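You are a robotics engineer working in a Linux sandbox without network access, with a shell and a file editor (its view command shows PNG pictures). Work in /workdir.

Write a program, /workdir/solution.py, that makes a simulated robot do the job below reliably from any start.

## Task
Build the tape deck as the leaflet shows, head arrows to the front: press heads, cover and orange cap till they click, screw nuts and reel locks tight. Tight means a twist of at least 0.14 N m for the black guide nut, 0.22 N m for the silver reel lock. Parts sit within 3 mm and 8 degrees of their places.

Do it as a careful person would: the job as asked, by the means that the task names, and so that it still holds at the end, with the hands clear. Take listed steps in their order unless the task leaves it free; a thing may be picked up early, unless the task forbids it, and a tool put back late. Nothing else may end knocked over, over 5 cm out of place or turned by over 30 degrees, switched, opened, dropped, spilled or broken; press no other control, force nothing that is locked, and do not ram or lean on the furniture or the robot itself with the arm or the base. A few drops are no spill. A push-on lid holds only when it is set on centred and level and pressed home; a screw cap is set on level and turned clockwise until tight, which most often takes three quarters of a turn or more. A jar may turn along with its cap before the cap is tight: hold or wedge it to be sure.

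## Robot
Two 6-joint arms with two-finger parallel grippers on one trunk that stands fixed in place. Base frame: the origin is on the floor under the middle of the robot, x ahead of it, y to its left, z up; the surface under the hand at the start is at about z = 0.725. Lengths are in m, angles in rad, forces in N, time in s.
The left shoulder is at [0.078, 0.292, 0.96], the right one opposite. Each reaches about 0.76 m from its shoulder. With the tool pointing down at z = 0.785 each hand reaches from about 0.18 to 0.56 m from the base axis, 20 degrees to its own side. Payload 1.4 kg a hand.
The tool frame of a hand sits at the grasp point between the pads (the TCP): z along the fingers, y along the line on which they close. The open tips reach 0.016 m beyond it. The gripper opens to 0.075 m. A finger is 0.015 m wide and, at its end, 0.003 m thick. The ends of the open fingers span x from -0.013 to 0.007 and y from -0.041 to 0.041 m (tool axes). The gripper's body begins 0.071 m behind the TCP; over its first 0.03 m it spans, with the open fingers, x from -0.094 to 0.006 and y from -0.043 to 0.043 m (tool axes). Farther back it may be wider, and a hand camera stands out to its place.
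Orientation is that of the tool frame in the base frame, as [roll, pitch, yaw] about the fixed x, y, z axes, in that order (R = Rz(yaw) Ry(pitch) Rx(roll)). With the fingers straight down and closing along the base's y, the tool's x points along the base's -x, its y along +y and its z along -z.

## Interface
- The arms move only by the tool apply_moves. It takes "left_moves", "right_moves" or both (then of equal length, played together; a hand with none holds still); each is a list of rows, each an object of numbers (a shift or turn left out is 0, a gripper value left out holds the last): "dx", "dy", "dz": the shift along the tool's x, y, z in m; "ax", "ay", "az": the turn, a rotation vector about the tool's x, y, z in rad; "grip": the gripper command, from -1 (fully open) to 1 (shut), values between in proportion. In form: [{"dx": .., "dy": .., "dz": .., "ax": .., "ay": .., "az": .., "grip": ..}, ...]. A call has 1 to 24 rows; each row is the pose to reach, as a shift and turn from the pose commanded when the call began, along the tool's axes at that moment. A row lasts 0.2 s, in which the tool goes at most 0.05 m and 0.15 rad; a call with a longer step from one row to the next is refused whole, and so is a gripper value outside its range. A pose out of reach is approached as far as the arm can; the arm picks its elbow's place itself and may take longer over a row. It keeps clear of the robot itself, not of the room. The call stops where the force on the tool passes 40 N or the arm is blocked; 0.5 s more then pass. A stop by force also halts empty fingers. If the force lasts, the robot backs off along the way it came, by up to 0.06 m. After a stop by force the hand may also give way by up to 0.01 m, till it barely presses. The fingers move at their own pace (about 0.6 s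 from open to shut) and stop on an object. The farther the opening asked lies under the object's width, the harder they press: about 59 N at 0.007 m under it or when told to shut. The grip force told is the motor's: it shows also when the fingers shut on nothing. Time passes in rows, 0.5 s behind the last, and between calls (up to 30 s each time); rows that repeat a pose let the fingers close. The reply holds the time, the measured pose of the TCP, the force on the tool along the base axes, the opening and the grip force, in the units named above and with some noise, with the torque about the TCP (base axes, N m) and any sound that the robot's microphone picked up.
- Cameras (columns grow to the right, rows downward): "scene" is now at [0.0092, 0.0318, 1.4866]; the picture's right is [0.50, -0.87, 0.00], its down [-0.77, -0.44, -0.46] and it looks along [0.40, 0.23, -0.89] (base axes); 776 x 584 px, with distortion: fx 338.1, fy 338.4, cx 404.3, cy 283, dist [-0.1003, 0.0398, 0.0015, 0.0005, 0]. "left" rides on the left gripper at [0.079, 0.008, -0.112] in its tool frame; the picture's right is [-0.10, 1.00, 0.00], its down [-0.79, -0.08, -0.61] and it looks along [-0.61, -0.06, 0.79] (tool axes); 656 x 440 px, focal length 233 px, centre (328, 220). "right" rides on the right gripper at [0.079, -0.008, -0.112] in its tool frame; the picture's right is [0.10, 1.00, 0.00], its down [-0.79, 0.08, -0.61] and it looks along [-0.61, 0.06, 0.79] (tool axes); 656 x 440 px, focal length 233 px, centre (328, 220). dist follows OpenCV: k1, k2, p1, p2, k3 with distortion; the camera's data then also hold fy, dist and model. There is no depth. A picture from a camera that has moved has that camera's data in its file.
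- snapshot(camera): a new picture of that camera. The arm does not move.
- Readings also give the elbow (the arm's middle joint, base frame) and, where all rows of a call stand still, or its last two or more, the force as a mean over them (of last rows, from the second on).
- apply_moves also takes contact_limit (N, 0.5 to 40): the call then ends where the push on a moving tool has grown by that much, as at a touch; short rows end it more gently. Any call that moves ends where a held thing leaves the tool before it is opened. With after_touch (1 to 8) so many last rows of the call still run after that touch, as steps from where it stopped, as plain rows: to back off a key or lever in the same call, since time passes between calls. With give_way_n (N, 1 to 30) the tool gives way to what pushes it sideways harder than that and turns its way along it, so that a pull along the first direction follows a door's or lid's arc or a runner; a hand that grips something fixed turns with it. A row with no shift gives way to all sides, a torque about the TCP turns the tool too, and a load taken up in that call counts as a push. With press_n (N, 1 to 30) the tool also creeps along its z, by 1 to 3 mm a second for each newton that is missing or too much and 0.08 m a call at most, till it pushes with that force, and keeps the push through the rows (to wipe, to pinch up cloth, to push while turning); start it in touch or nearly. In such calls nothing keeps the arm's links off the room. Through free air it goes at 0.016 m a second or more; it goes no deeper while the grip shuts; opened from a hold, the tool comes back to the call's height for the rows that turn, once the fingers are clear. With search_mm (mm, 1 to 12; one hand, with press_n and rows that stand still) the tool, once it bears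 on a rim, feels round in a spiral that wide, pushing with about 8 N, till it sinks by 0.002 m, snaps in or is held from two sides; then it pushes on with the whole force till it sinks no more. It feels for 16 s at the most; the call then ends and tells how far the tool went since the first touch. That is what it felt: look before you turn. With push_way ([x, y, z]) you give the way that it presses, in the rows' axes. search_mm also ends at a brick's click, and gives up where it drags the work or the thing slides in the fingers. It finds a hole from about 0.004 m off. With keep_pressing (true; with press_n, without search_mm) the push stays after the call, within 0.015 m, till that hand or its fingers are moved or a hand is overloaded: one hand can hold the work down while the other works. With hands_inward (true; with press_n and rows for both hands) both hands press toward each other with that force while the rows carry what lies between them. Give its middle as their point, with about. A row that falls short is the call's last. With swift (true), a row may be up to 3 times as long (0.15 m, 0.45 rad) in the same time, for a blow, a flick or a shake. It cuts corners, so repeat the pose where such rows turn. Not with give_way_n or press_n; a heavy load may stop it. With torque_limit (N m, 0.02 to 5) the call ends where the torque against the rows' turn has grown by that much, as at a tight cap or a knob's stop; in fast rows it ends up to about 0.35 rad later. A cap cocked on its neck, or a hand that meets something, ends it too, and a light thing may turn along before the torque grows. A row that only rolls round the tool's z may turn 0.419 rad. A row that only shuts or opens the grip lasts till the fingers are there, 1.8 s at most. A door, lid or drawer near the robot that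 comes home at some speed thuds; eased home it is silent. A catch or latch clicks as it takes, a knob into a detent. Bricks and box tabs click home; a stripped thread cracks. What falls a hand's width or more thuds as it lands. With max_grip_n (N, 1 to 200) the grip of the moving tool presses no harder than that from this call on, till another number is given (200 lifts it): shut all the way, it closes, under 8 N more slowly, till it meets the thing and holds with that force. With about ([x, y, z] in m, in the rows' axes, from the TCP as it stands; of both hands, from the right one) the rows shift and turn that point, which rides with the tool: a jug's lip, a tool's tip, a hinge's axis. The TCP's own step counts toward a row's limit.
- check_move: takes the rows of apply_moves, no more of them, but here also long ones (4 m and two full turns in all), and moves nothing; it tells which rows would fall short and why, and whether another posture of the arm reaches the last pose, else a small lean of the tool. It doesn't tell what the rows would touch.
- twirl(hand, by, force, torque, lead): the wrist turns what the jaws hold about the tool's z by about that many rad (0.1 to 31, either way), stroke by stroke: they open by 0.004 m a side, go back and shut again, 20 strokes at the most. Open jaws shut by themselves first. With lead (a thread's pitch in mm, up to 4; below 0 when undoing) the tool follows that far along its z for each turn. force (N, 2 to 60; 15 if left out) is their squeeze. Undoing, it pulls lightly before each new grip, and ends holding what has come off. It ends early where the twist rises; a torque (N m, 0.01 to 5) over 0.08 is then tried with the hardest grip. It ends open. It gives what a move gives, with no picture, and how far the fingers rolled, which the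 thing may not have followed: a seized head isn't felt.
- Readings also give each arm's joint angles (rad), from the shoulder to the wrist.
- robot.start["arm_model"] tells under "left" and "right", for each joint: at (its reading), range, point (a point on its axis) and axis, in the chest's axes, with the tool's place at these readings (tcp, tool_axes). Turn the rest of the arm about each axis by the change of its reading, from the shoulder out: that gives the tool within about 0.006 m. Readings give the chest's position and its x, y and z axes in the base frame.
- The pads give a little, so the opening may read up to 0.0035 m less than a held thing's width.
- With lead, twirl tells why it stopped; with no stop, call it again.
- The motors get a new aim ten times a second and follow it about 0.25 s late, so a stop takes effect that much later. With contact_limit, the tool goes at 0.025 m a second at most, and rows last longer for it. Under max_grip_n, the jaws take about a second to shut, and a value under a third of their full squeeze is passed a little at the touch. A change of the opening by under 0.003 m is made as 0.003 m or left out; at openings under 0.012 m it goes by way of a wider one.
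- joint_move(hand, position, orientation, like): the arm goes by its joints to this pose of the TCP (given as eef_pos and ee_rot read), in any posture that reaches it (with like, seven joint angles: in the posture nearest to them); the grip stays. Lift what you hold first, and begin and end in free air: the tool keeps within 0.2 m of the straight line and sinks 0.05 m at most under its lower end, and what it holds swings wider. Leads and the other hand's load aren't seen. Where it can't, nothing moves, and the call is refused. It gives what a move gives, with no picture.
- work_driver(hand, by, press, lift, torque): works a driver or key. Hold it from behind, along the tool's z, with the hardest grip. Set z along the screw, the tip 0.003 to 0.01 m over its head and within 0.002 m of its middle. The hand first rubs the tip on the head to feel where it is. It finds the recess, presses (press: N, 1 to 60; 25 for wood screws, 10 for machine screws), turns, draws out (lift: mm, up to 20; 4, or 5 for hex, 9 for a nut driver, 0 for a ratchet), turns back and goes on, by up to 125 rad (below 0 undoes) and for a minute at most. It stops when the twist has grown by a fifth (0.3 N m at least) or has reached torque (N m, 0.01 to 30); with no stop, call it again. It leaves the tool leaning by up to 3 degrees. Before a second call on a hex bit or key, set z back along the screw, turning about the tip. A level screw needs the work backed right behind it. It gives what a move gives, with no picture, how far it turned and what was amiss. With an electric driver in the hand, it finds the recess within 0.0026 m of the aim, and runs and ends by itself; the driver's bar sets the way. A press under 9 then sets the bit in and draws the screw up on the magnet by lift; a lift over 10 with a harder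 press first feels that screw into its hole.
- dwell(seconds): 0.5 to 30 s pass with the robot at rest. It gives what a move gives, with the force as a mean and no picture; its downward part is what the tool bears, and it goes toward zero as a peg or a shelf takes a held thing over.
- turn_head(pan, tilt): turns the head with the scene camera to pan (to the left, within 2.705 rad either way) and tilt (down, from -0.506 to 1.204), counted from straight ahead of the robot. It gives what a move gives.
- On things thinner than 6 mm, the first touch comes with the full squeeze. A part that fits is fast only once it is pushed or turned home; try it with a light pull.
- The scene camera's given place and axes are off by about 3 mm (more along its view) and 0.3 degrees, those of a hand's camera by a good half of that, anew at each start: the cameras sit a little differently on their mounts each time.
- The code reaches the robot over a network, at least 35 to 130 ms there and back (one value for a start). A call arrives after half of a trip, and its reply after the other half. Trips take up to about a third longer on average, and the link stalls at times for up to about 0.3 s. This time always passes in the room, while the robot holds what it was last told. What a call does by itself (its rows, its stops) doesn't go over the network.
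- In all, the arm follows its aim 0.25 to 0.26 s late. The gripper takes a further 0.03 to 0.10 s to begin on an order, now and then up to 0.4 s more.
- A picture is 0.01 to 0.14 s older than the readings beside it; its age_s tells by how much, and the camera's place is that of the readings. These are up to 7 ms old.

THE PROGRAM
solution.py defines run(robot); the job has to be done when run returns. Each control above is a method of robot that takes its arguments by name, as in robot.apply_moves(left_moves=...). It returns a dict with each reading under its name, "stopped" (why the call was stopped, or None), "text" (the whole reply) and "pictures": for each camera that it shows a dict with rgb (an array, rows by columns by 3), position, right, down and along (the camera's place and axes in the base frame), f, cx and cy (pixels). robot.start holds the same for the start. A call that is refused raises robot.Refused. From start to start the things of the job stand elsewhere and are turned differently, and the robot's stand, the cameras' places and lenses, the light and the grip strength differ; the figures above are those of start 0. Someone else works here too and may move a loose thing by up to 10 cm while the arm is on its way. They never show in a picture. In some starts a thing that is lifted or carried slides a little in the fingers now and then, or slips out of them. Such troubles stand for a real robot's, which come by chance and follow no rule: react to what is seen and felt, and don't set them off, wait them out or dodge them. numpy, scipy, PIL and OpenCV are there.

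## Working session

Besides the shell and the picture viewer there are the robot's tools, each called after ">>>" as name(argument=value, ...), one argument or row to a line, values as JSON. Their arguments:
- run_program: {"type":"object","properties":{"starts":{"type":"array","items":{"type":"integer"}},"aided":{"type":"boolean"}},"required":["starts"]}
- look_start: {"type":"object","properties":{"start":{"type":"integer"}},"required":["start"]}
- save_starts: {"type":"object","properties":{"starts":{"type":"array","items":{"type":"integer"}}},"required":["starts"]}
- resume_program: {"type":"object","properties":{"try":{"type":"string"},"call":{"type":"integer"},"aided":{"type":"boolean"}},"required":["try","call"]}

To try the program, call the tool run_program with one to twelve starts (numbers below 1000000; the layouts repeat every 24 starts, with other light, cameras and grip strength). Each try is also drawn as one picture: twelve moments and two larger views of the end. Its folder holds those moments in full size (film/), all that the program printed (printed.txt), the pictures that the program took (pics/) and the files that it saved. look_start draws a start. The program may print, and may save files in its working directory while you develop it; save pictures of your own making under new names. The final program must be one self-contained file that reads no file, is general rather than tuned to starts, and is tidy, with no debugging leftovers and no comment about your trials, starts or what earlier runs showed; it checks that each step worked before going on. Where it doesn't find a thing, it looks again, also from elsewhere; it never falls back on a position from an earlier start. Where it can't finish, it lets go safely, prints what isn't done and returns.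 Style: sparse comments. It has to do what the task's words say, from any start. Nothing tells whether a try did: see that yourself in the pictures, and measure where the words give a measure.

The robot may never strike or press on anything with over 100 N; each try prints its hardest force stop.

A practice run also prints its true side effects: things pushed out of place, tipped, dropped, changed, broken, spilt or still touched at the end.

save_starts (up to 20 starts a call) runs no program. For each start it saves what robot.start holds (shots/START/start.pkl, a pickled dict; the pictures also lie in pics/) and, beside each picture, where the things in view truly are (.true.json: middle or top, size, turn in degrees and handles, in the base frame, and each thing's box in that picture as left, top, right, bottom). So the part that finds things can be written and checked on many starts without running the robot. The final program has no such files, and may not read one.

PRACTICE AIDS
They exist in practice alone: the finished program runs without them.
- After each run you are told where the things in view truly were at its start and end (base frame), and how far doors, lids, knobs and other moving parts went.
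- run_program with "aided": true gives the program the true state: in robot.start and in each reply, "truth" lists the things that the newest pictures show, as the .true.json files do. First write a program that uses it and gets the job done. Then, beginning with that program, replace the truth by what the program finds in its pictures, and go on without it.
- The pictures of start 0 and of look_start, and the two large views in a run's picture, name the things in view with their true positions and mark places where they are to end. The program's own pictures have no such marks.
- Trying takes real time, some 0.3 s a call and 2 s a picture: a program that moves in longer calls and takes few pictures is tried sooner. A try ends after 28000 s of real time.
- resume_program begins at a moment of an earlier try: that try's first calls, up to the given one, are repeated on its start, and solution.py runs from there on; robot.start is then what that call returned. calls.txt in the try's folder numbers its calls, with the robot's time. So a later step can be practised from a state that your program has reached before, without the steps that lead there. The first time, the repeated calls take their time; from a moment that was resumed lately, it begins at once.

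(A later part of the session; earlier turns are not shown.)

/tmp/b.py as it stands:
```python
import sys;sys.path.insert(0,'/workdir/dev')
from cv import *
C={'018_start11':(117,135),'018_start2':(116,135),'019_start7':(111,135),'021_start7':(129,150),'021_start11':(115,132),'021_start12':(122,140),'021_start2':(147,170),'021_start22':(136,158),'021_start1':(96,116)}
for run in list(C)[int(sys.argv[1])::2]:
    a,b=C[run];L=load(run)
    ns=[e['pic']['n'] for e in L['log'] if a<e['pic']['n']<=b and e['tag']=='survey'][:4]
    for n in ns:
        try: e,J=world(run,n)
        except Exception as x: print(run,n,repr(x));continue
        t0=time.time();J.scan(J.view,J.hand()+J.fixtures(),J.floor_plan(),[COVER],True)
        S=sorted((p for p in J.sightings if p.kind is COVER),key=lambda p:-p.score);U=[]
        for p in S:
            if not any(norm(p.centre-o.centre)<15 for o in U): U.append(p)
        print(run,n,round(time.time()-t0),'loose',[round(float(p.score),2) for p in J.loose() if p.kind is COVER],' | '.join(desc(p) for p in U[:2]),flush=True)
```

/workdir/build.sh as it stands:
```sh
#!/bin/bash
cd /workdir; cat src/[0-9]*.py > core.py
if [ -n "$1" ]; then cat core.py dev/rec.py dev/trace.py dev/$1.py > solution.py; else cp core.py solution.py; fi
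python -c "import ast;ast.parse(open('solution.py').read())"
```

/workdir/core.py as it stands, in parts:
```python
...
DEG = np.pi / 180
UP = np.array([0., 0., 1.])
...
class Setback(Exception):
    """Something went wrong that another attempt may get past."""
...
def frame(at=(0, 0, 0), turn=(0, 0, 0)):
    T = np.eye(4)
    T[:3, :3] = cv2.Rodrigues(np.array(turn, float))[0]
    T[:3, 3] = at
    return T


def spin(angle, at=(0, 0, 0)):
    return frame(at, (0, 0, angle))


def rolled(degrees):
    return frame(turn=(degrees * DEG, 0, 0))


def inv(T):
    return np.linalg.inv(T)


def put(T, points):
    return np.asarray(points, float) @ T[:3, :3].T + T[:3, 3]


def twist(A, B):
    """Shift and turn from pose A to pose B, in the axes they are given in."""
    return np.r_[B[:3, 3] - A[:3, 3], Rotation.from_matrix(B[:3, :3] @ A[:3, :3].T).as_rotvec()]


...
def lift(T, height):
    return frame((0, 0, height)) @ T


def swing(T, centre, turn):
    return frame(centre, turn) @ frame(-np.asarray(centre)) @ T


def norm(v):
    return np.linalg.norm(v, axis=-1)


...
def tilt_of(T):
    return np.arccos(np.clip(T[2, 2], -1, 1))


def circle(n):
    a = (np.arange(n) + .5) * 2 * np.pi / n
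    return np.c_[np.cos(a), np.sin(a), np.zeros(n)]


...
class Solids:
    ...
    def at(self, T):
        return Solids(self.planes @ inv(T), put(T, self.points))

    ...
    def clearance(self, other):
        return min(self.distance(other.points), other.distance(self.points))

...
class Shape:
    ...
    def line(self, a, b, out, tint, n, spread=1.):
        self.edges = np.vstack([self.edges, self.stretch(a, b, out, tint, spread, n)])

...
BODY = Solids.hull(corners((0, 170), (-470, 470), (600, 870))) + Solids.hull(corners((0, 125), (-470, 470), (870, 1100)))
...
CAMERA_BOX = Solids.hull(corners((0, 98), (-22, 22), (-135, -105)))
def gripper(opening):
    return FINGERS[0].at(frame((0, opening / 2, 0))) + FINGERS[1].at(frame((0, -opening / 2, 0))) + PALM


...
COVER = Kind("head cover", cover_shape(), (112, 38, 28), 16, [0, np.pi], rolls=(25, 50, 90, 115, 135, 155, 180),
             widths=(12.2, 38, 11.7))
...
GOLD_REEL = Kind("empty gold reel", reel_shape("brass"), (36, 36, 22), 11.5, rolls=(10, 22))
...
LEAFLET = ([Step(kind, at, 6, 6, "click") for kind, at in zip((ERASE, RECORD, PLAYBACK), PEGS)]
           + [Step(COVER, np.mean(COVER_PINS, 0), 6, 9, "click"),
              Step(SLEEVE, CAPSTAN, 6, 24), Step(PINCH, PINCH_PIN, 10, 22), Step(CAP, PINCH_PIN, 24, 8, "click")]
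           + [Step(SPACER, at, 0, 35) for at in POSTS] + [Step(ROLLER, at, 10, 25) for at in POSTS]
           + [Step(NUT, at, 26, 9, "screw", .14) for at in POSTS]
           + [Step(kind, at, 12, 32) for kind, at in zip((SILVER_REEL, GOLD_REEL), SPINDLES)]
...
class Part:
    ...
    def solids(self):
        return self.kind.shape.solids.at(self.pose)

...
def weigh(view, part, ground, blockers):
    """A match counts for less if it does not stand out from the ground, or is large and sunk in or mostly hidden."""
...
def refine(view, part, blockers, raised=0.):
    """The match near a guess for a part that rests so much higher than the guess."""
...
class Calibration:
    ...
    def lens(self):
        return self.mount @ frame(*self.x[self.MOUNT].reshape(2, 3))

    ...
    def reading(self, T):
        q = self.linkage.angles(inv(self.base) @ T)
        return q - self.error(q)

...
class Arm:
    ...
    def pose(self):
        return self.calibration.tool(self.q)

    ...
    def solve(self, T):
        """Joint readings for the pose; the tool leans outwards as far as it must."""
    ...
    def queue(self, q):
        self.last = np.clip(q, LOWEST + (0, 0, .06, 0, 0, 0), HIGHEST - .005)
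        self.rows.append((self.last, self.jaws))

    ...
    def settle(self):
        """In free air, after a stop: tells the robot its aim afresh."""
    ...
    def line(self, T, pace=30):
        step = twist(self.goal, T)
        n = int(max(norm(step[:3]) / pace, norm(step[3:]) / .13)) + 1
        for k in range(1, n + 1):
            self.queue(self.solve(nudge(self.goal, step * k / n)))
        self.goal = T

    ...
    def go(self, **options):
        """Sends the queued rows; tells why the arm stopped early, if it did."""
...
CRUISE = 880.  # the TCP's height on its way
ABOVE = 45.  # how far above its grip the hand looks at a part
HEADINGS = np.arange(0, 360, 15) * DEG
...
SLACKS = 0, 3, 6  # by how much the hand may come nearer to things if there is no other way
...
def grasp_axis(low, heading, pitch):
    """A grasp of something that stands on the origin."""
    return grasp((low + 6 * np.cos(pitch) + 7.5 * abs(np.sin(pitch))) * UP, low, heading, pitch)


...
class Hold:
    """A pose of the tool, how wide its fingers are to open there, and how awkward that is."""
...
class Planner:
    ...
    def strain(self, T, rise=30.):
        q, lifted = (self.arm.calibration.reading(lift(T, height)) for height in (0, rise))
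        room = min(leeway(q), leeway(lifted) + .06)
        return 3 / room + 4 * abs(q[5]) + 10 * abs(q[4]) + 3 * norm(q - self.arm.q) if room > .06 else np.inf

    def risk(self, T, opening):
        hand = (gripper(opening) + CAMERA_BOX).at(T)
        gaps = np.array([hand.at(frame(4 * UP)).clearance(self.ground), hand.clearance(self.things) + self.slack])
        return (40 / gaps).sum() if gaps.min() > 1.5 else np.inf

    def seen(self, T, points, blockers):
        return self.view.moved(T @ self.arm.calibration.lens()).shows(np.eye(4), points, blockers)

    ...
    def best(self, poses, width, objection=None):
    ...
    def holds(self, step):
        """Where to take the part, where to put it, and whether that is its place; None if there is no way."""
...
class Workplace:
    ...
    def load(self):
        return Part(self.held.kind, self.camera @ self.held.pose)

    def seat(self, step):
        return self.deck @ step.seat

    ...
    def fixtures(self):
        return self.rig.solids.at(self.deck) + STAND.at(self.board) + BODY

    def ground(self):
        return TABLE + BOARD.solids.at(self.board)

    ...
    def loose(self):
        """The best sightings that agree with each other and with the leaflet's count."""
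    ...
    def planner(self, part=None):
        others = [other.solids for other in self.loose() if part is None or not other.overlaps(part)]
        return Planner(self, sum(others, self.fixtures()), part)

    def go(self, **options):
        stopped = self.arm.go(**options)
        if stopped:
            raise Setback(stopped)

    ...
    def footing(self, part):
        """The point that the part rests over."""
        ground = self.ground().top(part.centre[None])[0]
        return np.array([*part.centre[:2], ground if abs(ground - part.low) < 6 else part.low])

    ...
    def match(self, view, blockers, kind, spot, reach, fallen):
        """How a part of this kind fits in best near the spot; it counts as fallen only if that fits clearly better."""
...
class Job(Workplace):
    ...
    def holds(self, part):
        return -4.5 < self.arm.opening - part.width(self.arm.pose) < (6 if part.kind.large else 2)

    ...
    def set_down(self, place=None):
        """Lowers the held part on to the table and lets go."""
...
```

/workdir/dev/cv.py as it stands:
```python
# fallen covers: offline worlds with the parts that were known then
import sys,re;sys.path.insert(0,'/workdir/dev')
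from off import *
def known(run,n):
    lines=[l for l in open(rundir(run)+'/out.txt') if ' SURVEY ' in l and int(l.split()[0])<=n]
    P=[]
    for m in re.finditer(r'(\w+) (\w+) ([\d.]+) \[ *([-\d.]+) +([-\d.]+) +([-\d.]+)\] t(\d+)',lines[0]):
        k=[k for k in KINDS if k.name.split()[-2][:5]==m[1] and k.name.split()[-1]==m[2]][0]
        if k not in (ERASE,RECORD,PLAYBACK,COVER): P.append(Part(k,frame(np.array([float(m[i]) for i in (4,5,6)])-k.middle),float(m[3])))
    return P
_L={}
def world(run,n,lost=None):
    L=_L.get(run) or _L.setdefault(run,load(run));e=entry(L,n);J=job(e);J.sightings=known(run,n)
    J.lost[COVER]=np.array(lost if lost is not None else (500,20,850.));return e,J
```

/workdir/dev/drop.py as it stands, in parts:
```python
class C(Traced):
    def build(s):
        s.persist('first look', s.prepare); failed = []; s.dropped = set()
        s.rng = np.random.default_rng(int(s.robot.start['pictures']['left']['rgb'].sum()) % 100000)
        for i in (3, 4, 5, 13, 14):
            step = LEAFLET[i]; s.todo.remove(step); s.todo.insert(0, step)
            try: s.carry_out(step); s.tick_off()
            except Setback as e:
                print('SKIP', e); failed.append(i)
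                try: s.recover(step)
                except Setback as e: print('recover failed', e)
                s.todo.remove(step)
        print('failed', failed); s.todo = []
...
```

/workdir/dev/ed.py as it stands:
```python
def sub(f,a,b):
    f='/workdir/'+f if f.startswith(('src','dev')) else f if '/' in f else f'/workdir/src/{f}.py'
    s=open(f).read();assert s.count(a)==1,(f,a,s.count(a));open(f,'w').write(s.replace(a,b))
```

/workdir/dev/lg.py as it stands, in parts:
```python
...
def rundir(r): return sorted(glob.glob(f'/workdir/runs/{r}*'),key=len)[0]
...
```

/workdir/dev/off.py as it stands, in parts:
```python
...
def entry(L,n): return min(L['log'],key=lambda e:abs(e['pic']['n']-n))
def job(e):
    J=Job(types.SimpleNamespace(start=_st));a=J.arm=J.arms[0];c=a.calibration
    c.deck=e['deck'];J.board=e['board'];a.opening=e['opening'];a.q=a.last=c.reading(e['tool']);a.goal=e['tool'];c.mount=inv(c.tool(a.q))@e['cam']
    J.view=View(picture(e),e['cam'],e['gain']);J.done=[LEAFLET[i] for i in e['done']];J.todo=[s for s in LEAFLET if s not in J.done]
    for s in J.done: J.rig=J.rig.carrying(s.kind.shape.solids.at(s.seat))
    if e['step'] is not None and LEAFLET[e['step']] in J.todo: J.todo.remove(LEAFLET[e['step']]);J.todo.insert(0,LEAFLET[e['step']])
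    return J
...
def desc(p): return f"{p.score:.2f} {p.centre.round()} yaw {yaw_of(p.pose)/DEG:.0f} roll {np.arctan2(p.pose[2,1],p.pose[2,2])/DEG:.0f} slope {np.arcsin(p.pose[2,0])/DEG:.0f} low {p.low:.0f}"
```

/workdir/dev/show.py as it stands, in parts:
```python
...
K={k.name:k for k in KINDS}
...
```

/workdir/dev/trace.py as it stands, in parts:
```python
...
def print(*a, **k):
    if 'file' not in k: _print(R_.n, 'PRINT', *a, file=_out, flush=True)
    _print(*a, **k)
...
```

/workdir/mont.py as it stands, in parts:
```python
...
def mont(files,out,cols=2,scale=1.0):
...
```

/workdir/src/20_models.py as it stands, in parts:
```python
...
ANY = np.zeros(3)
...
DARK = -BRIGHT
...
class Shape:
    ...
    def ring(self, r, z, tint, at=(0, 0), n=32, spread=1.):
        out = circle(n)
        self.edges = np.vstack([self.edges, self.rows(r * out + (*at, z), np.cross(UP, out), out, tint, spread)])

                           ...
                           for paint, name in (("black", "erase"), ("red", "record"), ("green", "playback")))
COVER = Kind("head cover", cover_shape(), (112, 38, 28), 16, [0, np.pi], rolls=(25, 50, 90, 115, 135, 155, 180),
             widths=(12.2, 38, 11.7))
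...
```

```bash
cd /workdir && python - <<'E'
import sys;sys.path.insert(0,'/workdir/dev')
from ed import sub
sub('35_search','''    @property
    def merit(self):''','''    @property
    def level(self):
        """Whether one of its axes stands plumb."""
        return np.abs(self.pose[2, :3]).max() > np.cos(4 * DEG)

    @property
    def merit(self):''')
sub('35_search','''        """Whether they cannot both be there; a fallen large part may lie across another."""
        across = self.kind is not other.kind and any(part.kind.large and not part.upright for part in (self, other))
''','''        """Whether they cannot both be there; a large part may have fallen across another."""
        across = self.kind is not other.kind and any(a.kind.large and (b.kind.large or not a.upright)
                                                     for a, b in ((self, other), (other, self)))
''')
sub('35_search','''        part = max([part] + parts, key=lambda part: part.score)
    return part
''','''        part = max([part] + parts, key=lambda part: part.score * (1 + .08 * part.level))
    return part


def propped(view, cover, blockers):
    """A cover that seems to stand may lean on something: then a fit that starts askew stays so, and is better."""
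    top, axis = put(cover.pose, 2 * COVER.middle), cover.pose[:3, 0]
    parts = [Part(COVER, swing(cover.pose, top, roll * DEG * axis)) for roll in (-22, 22)]
    parts = [weigh(view, refine(view, refine(view, part, blockers), blockers), cover.low, blockers) for part in parts]
    return max([cover] + [part for part in parts if not part.upright], key=lambda part: part.score)
''')
sub('35_search','''def refine(view, part, blockers, raised=0.):
    """The match near a guess for a part that rests so much higher than the guess."""
    kind, tilt = part.kind, tilt_of(part.pose)
    leaning = tilt > 4 * DEG if kind.large else 15 * DEG < tilt % (np.pi / 2) < 75 * DEG
    turn = (12, 12, 12) if leaning else (.4, .4, .01 if kind.turns is None and part.upright else 12)
''','''def refine(view, part, blockers, raised=0., play=12):
    """The match near a guess for a part that rests so much higher than the guess, and is turned by up to play degrees."""
    kind, start = part.kind, part.pose
    leaning = not part.level if kind.large else 15 * DEG < tilt_of(start) % (np.pi / 2) < 75 * DEG
    if kind.large and not leaning:
        start = swing(start, part.centre, np.cross(start[:3, :3] @ start[2, :3].round(), UP))
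    turn = (play, play, 12) if leaning else (.4, .4, .01 if kind.turns is None and part.upright else 12)
''')
sub('35_search','''lift(part.pose, raised), doubt, blockers, reaches, part.pose).pose''','''lift(start, raised), doubt, blockers, reaches, start).pose''')
sub('50_look','''                part = other if other.score > margin * part.score else part
''','''                part = other if other.score > margin * part.score else part
        if fallen and kind is COVER and part.upright and part.score > .25:
            part = propped(view, part, blockers)
''')
sub('60_job','''self.footing(part)[2] - guess.low)''','''self.footing(part)[2] - guess.low, 2)''')
sub('60_job','''            if direct and firm:
                return place
            self.set_down(None if direct else place)
''','''            if direct and firm:
                return place
            turned = twist(inv(self.arm.pose) @ self.load.pose, inv(take.pose) @ part.pose)[4] * part.kind.large
            self.set_down(None if direct else Hold(place.pose @ frame(turn=(0, turned, 0)), place.opening))
''')
sub('60_job','''            arm.settle()
            if -7 < depth < 5.5 and not kind.large:
                self.held.pose, self.taken, shifts = rested, rested, (1.5, .5, .2)
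        self.go()
''','''            arm.settle()
            self.go()
            if not self.holds(self.load):
                raise Setback("it has slipped in the fingers")
            if -7 < depth < 5.5 and not kind.large:
                self.held.pose, self.taken, shifts = rested, rested, (1.5, .5, .2)
''')
sub('60_job','''        holding = self.held and self.holds(self.load)
        if holding and (''','''        if self.held and arm.opening > 4 and (''')
sub('60_job','''        arm.line(lift(arm.goal, np.clip(CRUISE + 30 - arm.goal[2, 3], 0, ABOVE)), 10)''','''        arm.line(clear_of_body(lift(arm.goal, np.clip(CRUISE + 30 - arm.goal[2, 3], 0, ABOVE)), opening), 10)''')
sub('40_arm','''class Linkage:''','''def clear_of_body(tool, opening):
    hand = gripper(opening) + CAMERA_BOX
    while hand.at(tool).clearance(BODY) < 0:
        tool = frame((10, 0, 0)) @ tool
    return tool


class Linkage:''')
sub('40_arm','''self.queue(self.solve(lift(A, max(0, height - A[2, 3]))))''','''self.queue(self.solve(clear_of_body(lift(A, max(0, height - A[2, 3])), self.jaws)))''')
sub('45_plan','''        points = self.part.centre + self.part.kind.size.min() / 3 * circle(6)
        return 60 * (~self.seen(lift(T, ABOVE), points, self.things)).mean()
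''','''        part, above = self.part, lift(T, ABOVE)
        ray = part.centre - put(above, self.arm.calibration.lens()[:3, 3])
        endwise = part.kind is COVER and abs(ray @ part.pose[:3, 0]) > .98 * norm(ray)
        points = part.centre + part.kind.size.min() / 3 * circle(6)
        return 60 * max(endwise, (~self.seen(above, points, self.things)).mean())
''')
sub('45_plan','''        ends = [T for tip in (87, -87) for T''','''        ends = [T for tip in (92.5, -92.5) for T''')
sub('45_plan','''        if abs(self.part.pose[2, 0]) > .8 or tilt_of(self.part.pose) < 38 * DEG:
            ways.insert(0, upright)
        elif self.slack == SLACKS[-1]:
            ways.append(upright)
''','''        last = self.slack == SLACKS[-1]
        if abs(self.part.pose[2, 0]) > .8 or tilt_of(self.part.pose) < 38 * DEG:
            ways = [upright] + ways * last
        elif last:
            ways.append(upright)
''')
E
./build.sh drop; cat > /tmp/j.py <<'E'
import sys;sys.path.insert(0,'/workdir/dev')
from cv import *
L=load('022_start23');e=entry(L,281);J=job(e);J.sightings=known('022_start23',281)
for xy in ((667,-61),(690,-20),(640,-90),(620,-150)):
    part=Part(GOLD_REEL,frame((*xy,737)),.8);J.sightings=[p for p in J.sightings if p.kind is not GOLD_REEL]+[part]
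    pl=J.planner(part);print(xy,'plan',pl.holds(LEAFLET[14]) is not None)
    for pitch in (30,35,40,45,50):
        g=grasp_axis(11.5,0,pitch*DEG);Ts=[part.pose@spin(h)@g for h in HEADINGS];T=min(Ts,key=pl.strain)
        print('  ',pitch,round(pl.strain(T),1),round(pl.risk(T,50),1),(J.arm.calibration.reading(T)/DEG).round(), 'place',pl.best([J.seat(LEAFLET[14])@spin(h)@g for h in HEADINGS],36).cost)
E
python /tmp/j.py; python - <<'E'
import sys;sys.path.insert(0,'/workdir')
from core import *
for tip in (92.5,-92.5): print(np.arcsin(frame(turn=(0,tip*DEG,0))[2,2])/DEG)
E
```

```text
(667, -61) plan False
   30 inf 3.4 [-33.  86. -76. -36.  16.  29.] place 19.153204348565353
   35 inf 3.6 [-34.  87. -76. -41.  19.  29.] place 20.04245771066291
   40 inf 3.8 [-34.  87. -76. -47.  21.  28.] place 21.04214807246533
   45 inf 4.4 [-35.  88. -76. -52.  24.  26.] place 21.82365796474575
   50 inf 4.4 [-36.  90. -76. -58.  27.  25.] place 22.811397148647536
(690, -20) plan False
   30 inf 3.7 [-29.  86. -76. -37.  14.  26.] place 19.153204348565353
   35 inf 3.5 [-30.  87. -76. -42.  17.  25.] place 20.04245771066291
   40 inf 3.4 [-30.  87. -76. -48.  19.  24.] place 21.04214807246533
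   45 inf 3.2 [-31.  88. -76. -54.  21.  23.] place 21.82365796474575
   50 inf 3.2 [-31.  90. -76. -60.  24.  21.] place 22.811397148647536
(640, -90) plan False
   30 inf 3.7 [-36.  86. -76. -35.  17.  33.] place 19.153204348565353
   35 inf 3.7 [-37.  86. -76. -40.  20.  32.] place 20.04245771066291
   40 inf 3.8 [-38.  87. -76. -45.  23.  31.] place 21.04214807246533
   45 inf 4.3 [-39.  88. -76. -51.  26.  30.] place 21.82365796474575
   50 inf 6.1 [-39.  90. -76. -57.  29.  28.] place 22.811397148647536
(620, -150) plan False
   30 inf 3.7 [-41.  86. -76. -34.  19.  37.] place 19.153204348565353
   35 inf 4.1 [-42.  86. -76. -38.  23.  37.] place 20.04245771066291
   40 inf 4.7 [-43.  87. -76. -43.  26.  36.] place 21.04214807246533
   45 inf 4.9 [-44.  88. -76. -48.  30.  34.] place 21.82365796474575
   50 inf 5.4 [-45.  89. -76. -54.  33.  33.] place 22.811397148647536
-2.4999999999999933
-2.4999999999999933
```

```bash
cd /workdir && cat > /tmp/k.py <<'E'
import sys,glob,pickle,json,re;sys.path.insert(0,'/workdir/dev')
from off import *
names=[s.kind.name for s in LEAFLET];tot=0;seen=set()
for f in sorted(glob.glob('runs/0[0-2]*/log.pkl')):
    try: L=pickle.load(open(f,'rb'))
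    except Exception: continue
    if not isinstance(L,dict) or 'log' not in L: continue
    known={};n=0;out=[]
    for e in L['log']:
        if not isinstance(e,dict) or not e.get('truth') or 'step' not in e: continue
        n+=1
        for t in e['truth']:
            if t['name'] not in names: continue
            c=np.array(t['centre'])*1e3;K=known.setdefault(t['name'],[])
            if any(norm(c-k)<12 for k in K): continue
            cnt=names.count(t['name'])
            if len(K)>=cnt and c[2]<760 and not e.get('held') and t['tilt']<5 and c[0]>330 and min(norm(c-k) for k in K[:cnt])<110:
                o=min(K[:cnt],key=lambda k:norm(c-k));out.append(f"{t['name'][:14]} step {e['step']} {o[:2].round()}->{c[:2].round()}")
            K.append(c)
    tot+=n>20
    if out: print(f[5:-8],out[:2])
print(tot)
E
python /tmp/k.py 2>&1 | cut -c1-170 | tail -50
```

```text
009_start7 ['guide roller step 9 [356. 542.]->[331. 500.]', 'black guide nu step 11 [398. 591.]->[441. 547.]']
019_start2 ['black guide nu step 11 [398. 591.]->[421. 532.]', 'black guide nu step 11 [398. 591.]->[430. 507.]']
019_start5 ['black erase he step 0 [510. 537.]->[448. 553.]']
019_start6 ['green playback step 2 [510. 535.]->[489. 607.]']
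019_start7 ['black erase he step 0 [510. 537.]->[437. 551.]']
020_start1 ['rubber pinch r step 5 [453.   7.]->[505.  38.]']
020_start11 ['red record hea step 0 [510. 639.]->[491. 615.]']
020_start12 ['black erase he step 0 [510. 537.]->[478. 539.]', 'black erase he step 0 [510. 537.]->[442. 541.]']
021_start6 ['black guide nu step 10 [398.  -1.]->[428.  64.]']
021_start7 ['black erase he step 0 [510. 537.]->[471. 553.]', 'black erase he step 0 [510. 537.]->[453. 560.]']
022_start1 ['full silver re step 13 [605. 538.]->[614. 524.]']
022_start11 ['full silver re step 13 [605. 588.]->[583. 583.]']
022_start13 ['full silver re step 13 [605. 538.]->[612. 552.]']
022_start2 ['full silver re step 13 [605. 538.]->[603. 551.]', 'empty gold ree step 14 [605.   2.]->[586.  -8.]']
022_start20 ['full silver re step 13 [605. 538.]->[587. 523.]', 'empty gold ree step 14 [605.   2.]->[592.   4.]']
022_start22 ['full silver re step 13 [605. 588.]->[582. 598.]', 'empty gold ree step 14 [605.  52.]->[614.  67.]']
022_start23 ['full silver re step 13 [655. 488.]->[658. 476.]']
022_start7 ['full silver re step 13 [605. 538.]->[587. 534.]', 'empty gold ree step 14 [605.   2.]->[584. -10.]']
73
```

```bash
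cd /workdir && cat > /tmp/l.py <<'E'
import sys,glob,re;sys.path.insert(0,'/workdir/dev')
from cv import *
# re-run inspect-like matches on logged 'above' views of the cover
runs=sorted(glob.glob('runs/022_*'))+['runs/021_start'+k for k in ('7','11','12','2','22','1')]
for d in runs[int(sys.argv[1])::2]:
    run=d[5:];L=load(run);on=False;k=0
    for l in open(d+'/out.txt'):
        if ' == ' in l: on='head cover' in l
        m=re.match(r'(\d+) +plan (\w+) \[ *([-\d.]+) +([-\d.]+) +([-\d.]+)\]',l)
        if 'inspect' in l: last=l.strip()
        if on and m and k<4:
            k+=1;n=int(m[1]);c=np.array([float(m[i]) for i in (3,4,5)]);e,J=world(run,n);v=J.view
            b=sum((o.solids for o in J.loose()),J.hand()+J.fixtures());g=(J.ground()+J.rig.solids.at(J.deck)).top(c[None])[0]
            t=time.time();p=J.match(v,b,COVER,np.array([*c[:2],g]),12,True)
            print(run[2:].replace('start',''),n,re.sub(r'.*inspect ([\d.]+).*tilt (\d+).*',r'\1 t\2',last)[:12],'->',desc(p),'L' if p.level else '',round(time.time()-t),flush=True)
E
(python /tmp/l.py 0 > /tmp/l0 2>&1 & python /tmp/l.py 1 > /tmp/l1 2>&1; wait); cat /tmp/l0 /tmp/l1 | sed 's/\. */ /g;s/0 \([0-9][0-9]\) /.\1 /g' | cut -c1-100
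```

```text
2_.22 .83 t0 -> .83 [508 -4 753 ] yaw 89 roll -0 slope -0 low 739 L 0
2_11 26 .88 t0 -> .88 [502 44 753 ] yaw 90 roll -0 slope -0 low 739 L 0
2_11 49 .47 t0 -> .50 [472 49 751 ] yaw 79 roll 49 slope -5 low 733  5
2_11 64 .54 t100 -> .54 [498 49 761 ] yaw -100 roll 100 slope -5 low 735  4
2_11 127 .59 t91 -> .54 [306 -2 787 ] yaw -159 roll 165 slope -90 low 731 L 3
2_17 37 .83 t0 -> .83 [507 -7 751 ] yaw 90 roll -0 slope -0 low 736 L 0
2_17 62 .60 t90 -> .60 [523 -9 756 ] yaw 98 roll 90 slope -0 low 737 L 5
2_17 120 .40 t90 -> .42 [248 297 781 ] yaw -27 roll -26 slope -90 low 725 L 3
2_2.24 .84 t0 -> .84 [499 -4 751 ] yaw 90 roll -0 slope -0 low 737 L 0
2_2.40 .47 t159 -> .47 [517 -1 757 ] yaw 90 roll 159 slope 1 low 736  5
2_2.82 .71 t179 -> .71 [254 381 740 ] yaw 83 roll -180 slope -1 low 725 L 5
2_2.99 .79 t177 -> .80 [243 386 738 ] yaw 66 roll -180 slope 1 low 723 L 4
2_23 28 .76 t0 -> .76 [567 -58 753 ] yaw 90 roll -0 slope -0 low 739 L 0
2_23 133 .75 t6 -> .74 [570 -70 757 ] yaw 55 roll -2 slope 6 low 738  5
2_23 151 .83 t0 -> .83 [300 3 738 ] yaw 120 roll 0 slope -0 low 724 L 0
2_7 22 .83 t0 -> .81 [515 -5 751 ] yaw 90 roll -0 slope -0 low 737 L 0
2_7 48 .94 t0 -> .95 [504 -30 751 ] yaw 77 roll 0 slope 0 low 737 L 0
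1_7 104 .85 t0 -> .85 [516 -5 752 ] yaw 90 roll -0 slope -0 low 738 L 0
1_7 122 .95 t0 -> .95 [244 599 739 ] yaw 60 roll 0 slope 0 low 725 L 0
1_7 141 .76 t175 -> .73 [198 621 738 ] yaw -112 roll -179 slope 2 low 721 L 3
1_7 155 .52 t91 -> .52 [245 601 780 ] yaw -67 roll 179 slope -89 low 724 L 4
1_12 112 .83 t0 -> .83 [510 1 752 ] yaw 90 roll -0 slope -0 low 738 L 0
1_12 130 .67 t6 -> .74 [523 3 752 ] yaw 99 roll -0 slope -0 low 738 L 0
1_22 130 .87 t0 -> .87 [513 50 752 ] yaw 90 roll 0 slope -0 low 738 L 0
2_1 23 .78 t0 -> .78 [513 1 753 ] yaw 90 roll -0 slope -0 low 739 L 0
2_1 39 .65 t0 -> .68 [522 3 752 ] yaw 116 roll 20 slope -1 low 736  5
2_1 144 .77 t160 -> .74 [349 306 741 ] yaw 88 roll 159 slope -2 low 720  4
2_1 169 .76 t179 -> .74 [278 336 739 ] yaw 90 roll 180 slope 0 low 725 L 4
2_13 24 .82 t0 -> .82 [506 -2 750 ] yaw 90 roll -0 slope -0 low 736 L 0
2_13 40 .84 t0 -> .83 [499 -13 750 ] yaw 102 roll -0 slope -0 low 736 L 0
2_2 45 .88 t0 -> .88 [509 -4 750 ] yaw 89 roll -0 slope -0 low 736 L 0
2_2 63 .61 t161 -> .40 [526 18 756 ] yaw 81 roll 162 slope 0 low 737  5
2_2 92 .68 t178 -> .71 [249 380 739 ] yaw 87 roll 180 slope -0 low 725 L 4
2_2 122 .69 t172 -> .21 [331 551 741 ] yaw 180 roll -180 slope -14 low 714  5
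2_22 47 .87 t0 -> .87 [513 50 752 ] yaw 90 roll -0 slope -0 low 738 L 0
2_22 68 .70 t0 -> .70 [515 33 752 ] yaw 69 roll 0 slope 0 low 738 L 0
2_3 33 .84 t0 -> .83 [509 1 751 ] yaw 90 roll -0 slope -0 low 737 L 0
2_3 52 .62 t168 -> .60 [496 32 760 ] yaw 53 roll -171 slope -7 low 736  5
2_3 71 .71 t180 -> .70 [250 322 736 ] yaw -95 roll 179 slope 2 low 720 L 4
2_3 113 .55 t167 -> .32 [320 549 742 ] yaw -0 roll 180 slope -0 low 728 L 5
2_8 26 .81 t0 -> .81 [511 -2 751 ] yaw 90 roll -0 slope -0 low 737 L 0
2_8 55 .44 t148 -> .29 [481 22 761 ] yaw -125 roll 155 slope 3 low 738  5
2_8 86 .54 t90 -> .54 [244 296 781 ] yaw -174 roll 172 slope -90 low 724 L 4
1_11 107 .88 t0 -> .88 [502 45 753 ] yaw 90 roll 0 slope -0 low 739 L 0
1_11 124 .88 t0 -> .88 [515 44 752 ] yaw 92 roll -0 slope -0 low 738 L 0
1_2 136 .94 t0 -> .94 [496 24 750 ] yaw 93 roll 0 slope -0 low 736 L 0
1_1 88 .77 t0 -> .77 [513 1 753 ] yaw 90 roll -0 slope -0 low 739 L 0
```

```bash
cd /workdir && cat > /tmp/m.py <<'E'
import sys;sys.path.insert(0,'/workdir/dev')
from cv import *
ims=[]
for run,n,c in (('022_start2',63,(526,18)),('022_start2',122,None),('022_start3',113,None),('022_start8',55,None)):
    l=next(x for x in open(rundir(run)+'/out.txt') if x.startswith(f'{n}  plan'));c=np.array([float(x) for x in l.split('[')[1].split(']')[0].split()])
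    e,J=world(run,n);v=J.view;me=Part(COVER,frame(c-COVER.middle)@rolled(0))
    for b in (J.hand()+J.fixtures(),sum((o.solids for o in J.loose()),J.hand()+J.fixtures())):
        g=J.ground().top(c[None])[0];p=J.match(v,b,COVER,np.array([*c[:2],g]),12,True);print(run,n,c,desc(p));ims.append(at(e,c,[p],80))
mont(ims,'/workdir/v/a.png',4)
E
python /tmp/m.py
```

```text
022_start2 63 [526.  17. 756.] 0.43 [527.  19. 756.] yaw 81 roll 164 slope -1 low 736
022_start2 63 [526.  17. 756.] 0.40 [526.  18. 756.] yaw 81 roll 162 slope 0 low 737
022_start2 122 [329. 550. 746.] 0.21 [331. 551. 741.] yaw 180 roll -180 slope -14 low 714
022_start2 122 [329. 550. 746.] 0.21 [331. 551. 741.] yaw 180 roll -180 slope -14 low 714
022_start3 113 [333. 550. 741.] 0.32 [320. 549. 742.] yaw -0 roll 180 slope -0 low 728
022_start3 113 [333. 550. 741.] 0.32 [320. 549. 742.] yaw -0 roll 180 slope -0 low 728
022_start8 55 [491.  19. 758.] 0.26 [480.  17. 760.] yaw -122 roll 152 slope -1 low 737
022_start8 55 [491.  19. 758.] 0.29 [481.  22. 761.] yaw -125 roll 155 slope 3 low 738
```

View /workdir/v/a.png

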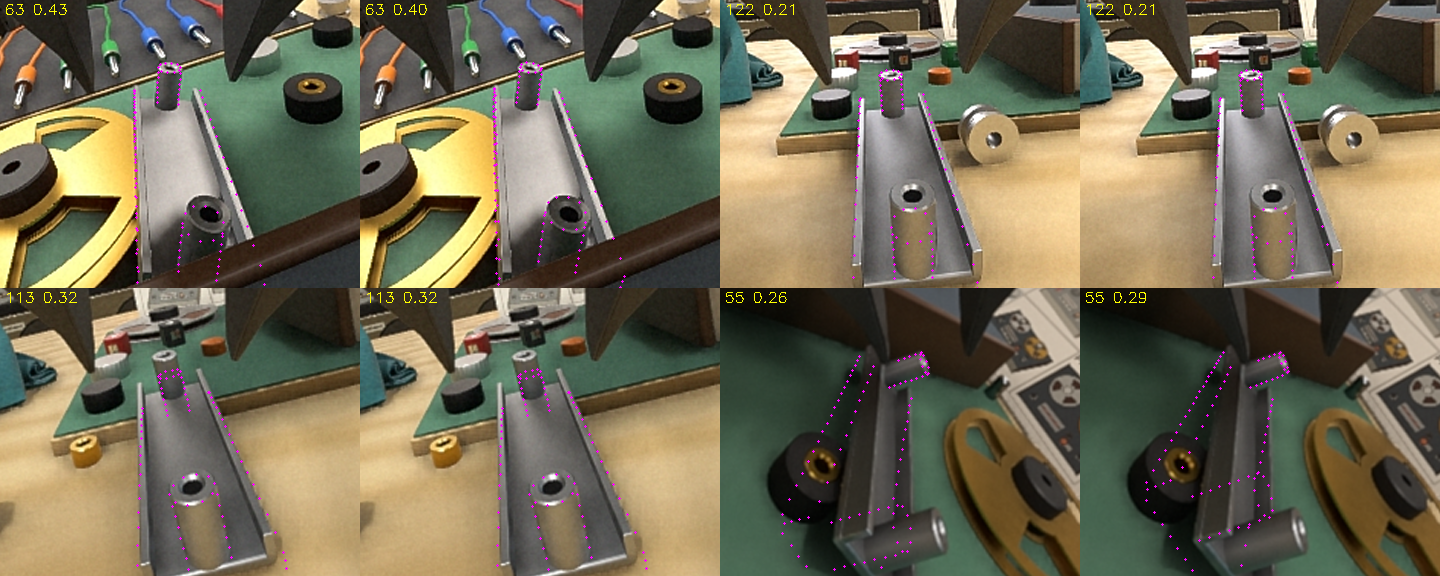

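```bash
cd /workdir && python - <<'E'
import sys;sys.path.insert(0,'/workdir/dev')
from ed import sub
sub('20_models','rolls=(25, 50, 90, 115, 135, 155, 180)','rolls=(25, 50, 75, 95, 115, 135, 155, 175)')
E
./build.sh drop; python /tmp/m.py; (python /tmp/b.py 0 > /tmp/b0 2>&1 & python /tmp/b.py 1 > /tmp/b1 2>&1; wait); cat /tmp/b0 /tmp/b1 | sed 's/_start/_/; s/\. */ /g;s/0 \([0-9][0-9]\)/.\1/g; s/yaw //g; s/ low [0-9]*//g' | cut -c1-125
```

```text
022_start2 63 [526.  17. 756.] 0.42 [527.  16. 755.] yaw 81 roll 163 slope -0 low 736
022_start2 63 [526.  17. 756.] 0.42 [526.  17. 756.] yaw 81 roll 162 slope -0 low 736
022_start2 122 [329. 550. 746.] 0.51 [338. 551. 742.] yaw 180 roll 180 slope -10 low 719
022_start2 122 [329. 550. 746.] 0.51 [338. 551. 742.] yaw 180 roll 180 slope -10 low 719
022_start3 113 [333. 550. 741.] 0.13 [359. 551. 737.] yaw -0 roll 171 slope 8 low 713
022_start3 113 [333. 550. 741.] 0.13 [359. 551. 737.] yaw -0 roll 171 slope 8 low 713
022_start8 55 [491.  19. 758.] 0.26 [480.  17. 760.] yaw -122 roll 152 slope -1 low 737
022_start8 55 [491.  19. 758.] 0.27 [494.  30. 752.] yaw -123 roll 158 slope -1 low 731
018_11 123 35 loose [.55] .55 [472 48 758 ] -88 roll 133 slope 1 | .30 [583 -62 757 ] 81 roll 119 slope 3
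018_11 125 22 loose [] 
018_11 127 35 loose [.53] .53 [471 48 757 ] -88 roll 131 slope 1
018_11 129 5 loose [] 
019_7 117 27 loose [.68] .68 [528 4 758 ] 90 roll 88 slope -0 | .26 [ 622 -117 749 ] 26 roll 114 slope -3
021_11 121 27 loose [.95] .95 [516 45 752 ] 92 roll 0 slope -0 | .34 [633 -76 749 ] 27 roll 118 slope -4
021_2 154 25 loose [.67] .67 [475 34 759 ] -84 roll 125 slope -0 | .31 [ 693 -131 749 ] 36 roll 113 slope -3
021_2 162 27 loose [.68] .68 [473 34 761 ] -85 roll 125 slope 3 | .29 [ 733 -146 746 ] 93 roll 111 slope 3
021_2 164 32 loose [.33] .33 [ 403 -141 754 ] -90 roll 168 slope -1 | .27 [441 -9.757 ] 177 roll 142 slope 3
021_2 166 27 loose [.27] .31 [614 539 767 ] 88 roll 134 slope -1 | .27 [577 534 761 ] 102 roll 120 slope 0
021_1 102 32 loose [.75] .75 [557 5 756 ] 122 roll 27 slope -8 | .32 [452 -9.756 ] 178 roll 135 slope 2
021_1 105 23 loose [.34] .34 [476 615 758 ] -107 roll 134 slope -2
021_1 107 27 loose [.47] .47 [552 9 762 ] 121 roll 26 slope -7 | .27 [601 16.803 ] 134 roll 175 slope -2
021_1 109 30 loose [.55] .55 [556 8 758 ] 121 roll 25 slope -7
018_2 122 23 loose [.72] .72 [526 5 757 ] 88 roll 88 slope -0 | .33 [ 602 -108 766 ] 79 roll 117 slope -4
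018_2 124 34 loose [.39] .39 [66.19.810 ] 58 roll 133 slope 3 | .33 [51.679 747 ] 16 roll 156 slope -3
018_2 126 33 loose [] .30 [606 -14 766 ] 24 roll 116 slope -7 | .25 [488 -23 760 ] -42 roll 118 slope -2
018_2 128 15 loose [.32] .32 [382 624 761 ] 102 roll 118 slope -0 | .29 [375 525 758 ] -109 roll 158 slope 5
021_7 136 35 loose [.72] .72 [199 623 738 ] 68 roll 177 slope -2 | .40 [56.531 765 ] 97 roll 152 slope 7
021_12 128 32 loose [0 9] .90 [525 4 751 ] -81 roll 2 slope 1 | .26 [306 -35 749 ] -82 roll 117 slope 7
021_22 144 32 loose [.35] .35 [485 43 757 ] -84 roll 153 slope 2 | .32 [611 -36 751 ] -175 roll 115 slope -1
021_22 147 33 loose [] 
021_22 149 31 loose [.65] .65 [485 44 759 ] -86 roll 150 slope 3 | .31 [ 703 -20.747 ] 85 roll 126 slope -3
021_22 151 28 loose [.26] .26 [392 -21 762 ] 83 roll 138 slope -2
```

```bash
cd /workdir && python - <<'E'
import sys;sys.path.insert(0,'/workdir/dev')
from ed import sub
sub('20_models','''        s.ring(6.1, 0, ANY, (49 * side, 0), 10, 1.5)
''','''        s.ring(6.1, 0, ANY, (49 * side, 0), 10, 1.5)
        s.ring(2.9, 0, DARK, (49 * side, 0), 10, 1.3)
''')
E
./build.sh drop; python /tmp/m.py; (python /tmp/b.py 0 > /tmp/b0 2>&1 & python /tmp/b.py 1 > /tmp/b1 2>&1; wait); cat /tmp/b0 /tmp/b1 | sed 's/_start/_/; s/loose [^]]*\]//; s/ yaw[^|]*//g' | tr -s ' ' | cut -c1-85
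```

```text
022_start2 63 [526.  17. 756.] 0.41 [527.  18. 756.] yaw 81 roll 162 slope 0 low 737
022_start2 63 [526.  17. 756.] 0.41 [527.  19. 757.] yaw 81 roll 162 slope 1 low 737
022_start2 122 [329. 550. 746.] 0.60 [328. 550. 746.] yaw 180 roll 180 slope -7 low 725
022_start2 122 [329. 550. 746.] 0.60 [328. 550. 746.] yaw 180 roll 180 slope -7 low 725
022_start3 113 [333. 550. 741.] 0.36 [325. 549. 742.] yaw -0 roll 178 slope 2 low 725
022_start3 113 [333. 550. 741.] 0.36 [325. 549. 742.] yaw -0 roll 178 slope 2 low 725
022_start8 55 [491.  19. 758.] 0.44 [490.  18. 758.] yaw -115 roll 148 slope -1 low 736
022_start8 55 [491.  19. 758.] 0.50 [489.  17. 760.] yaw -116 roll 148 slope -0 low 738
018_11 123 37 0.46 [473. 48. 758.]| 0.34 [458. 60. 762.]
018_11 125 22 
018_11 127 36 0.47 [470. 48. 757.]| 0.28 [599. -43. 747.]
018_11 129 5 
019_7 117 28 0.68 [531. 1. 754.]| 0.30 [ 607. -142. 740.]
021_11 121 29 0.95 [516. 45. 752.]
021_2 154 29 0.55 [475. 34. 757.]| 0.27 [ 733. -149. 746.]
021_2 162 29 0.55 [474. 34. 758.]
021_2 164 35 0.32 [ 403. -141. 755.]
021_2 166 29 
021_1 102 35 0.75 [557. 5. 756.]| 0.31 [413. 4. 766.]
021_1 105 25 0.25 [477. 608. 768.]
021_1 107 29 0.47 [552. 9. 762.]| 0.36 [617. 175. 804.]
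021_1 109 29 0.55 [556. 8. 758.]
018_2 122 24 0.58 [526. 5. 757.]| 0.35 [589. -97. 747.]
018_2 124 37 0.30 [510. 680. 747.]| 0.30 [431. 585. 752.]
018_2 126 36 0.29 [739. -88. 754.]| 0.25 [ 439. -120. 740.]
018_2 128 17 0.28 [387. 618. 758.]
021_7 136 36 0.77 [199. 623. 737.]| 0.25 [467. 715. 753.]
021_12 128 36 0.90 [525. 4. 751.]
021_22 144 35 0.46 [485. 43. 757.]| 0.26 [593. -35. 751.]
021_22 147 36 
021_22 149 33 0.69 [485. 44. 758.]| 0.28 [ 709. -218. 746.]
021_22 151 30 
```

View /workdir/v/a.png

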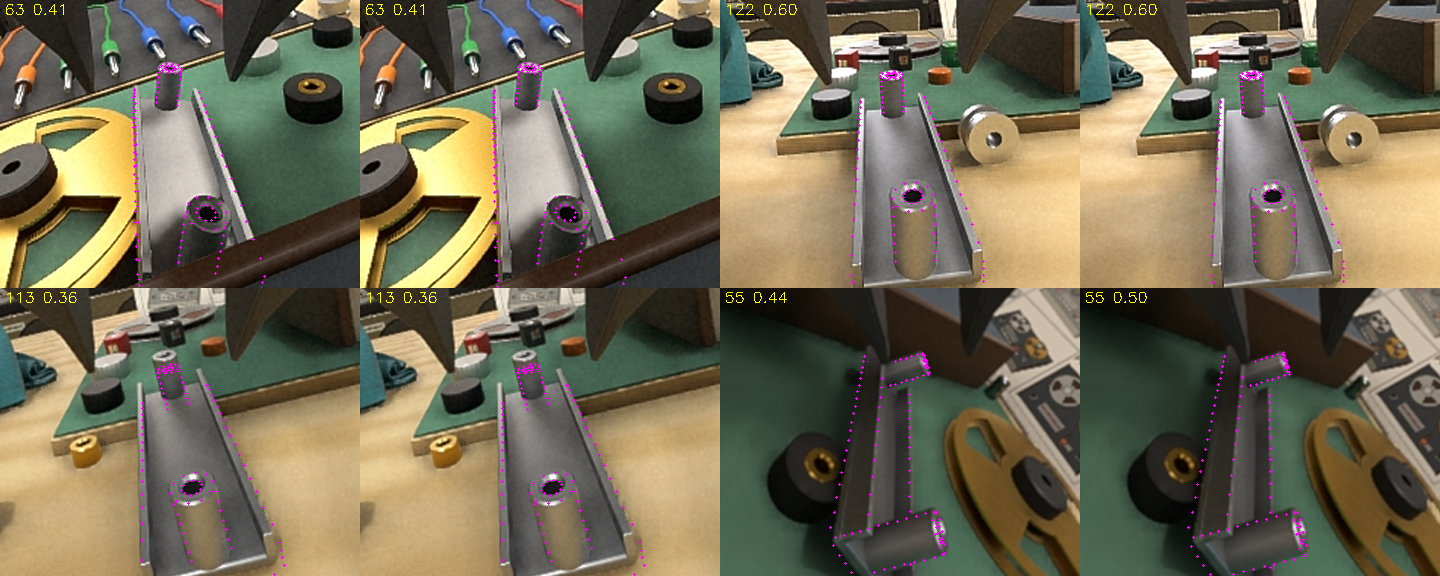

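```bash
cd /workdir && python - <<'E'
import sys;sys.path.insert(0,'/workdir/dev')
from ed import sub
sub('20_models','(49 * side, 0), 10, 1.3)','(49 * side, 0), 6, 1.3)')
E
sed 's/for i in (3, 4, 5, 13, 14):/for i in (3,):/' dev/drop.py > dev/dc.py; ./build.sh dc && python dev/smoke.py 3 2>&1 | tail -4
```

```text
first look: force
head cover: test drop
failed []
todo 0
```

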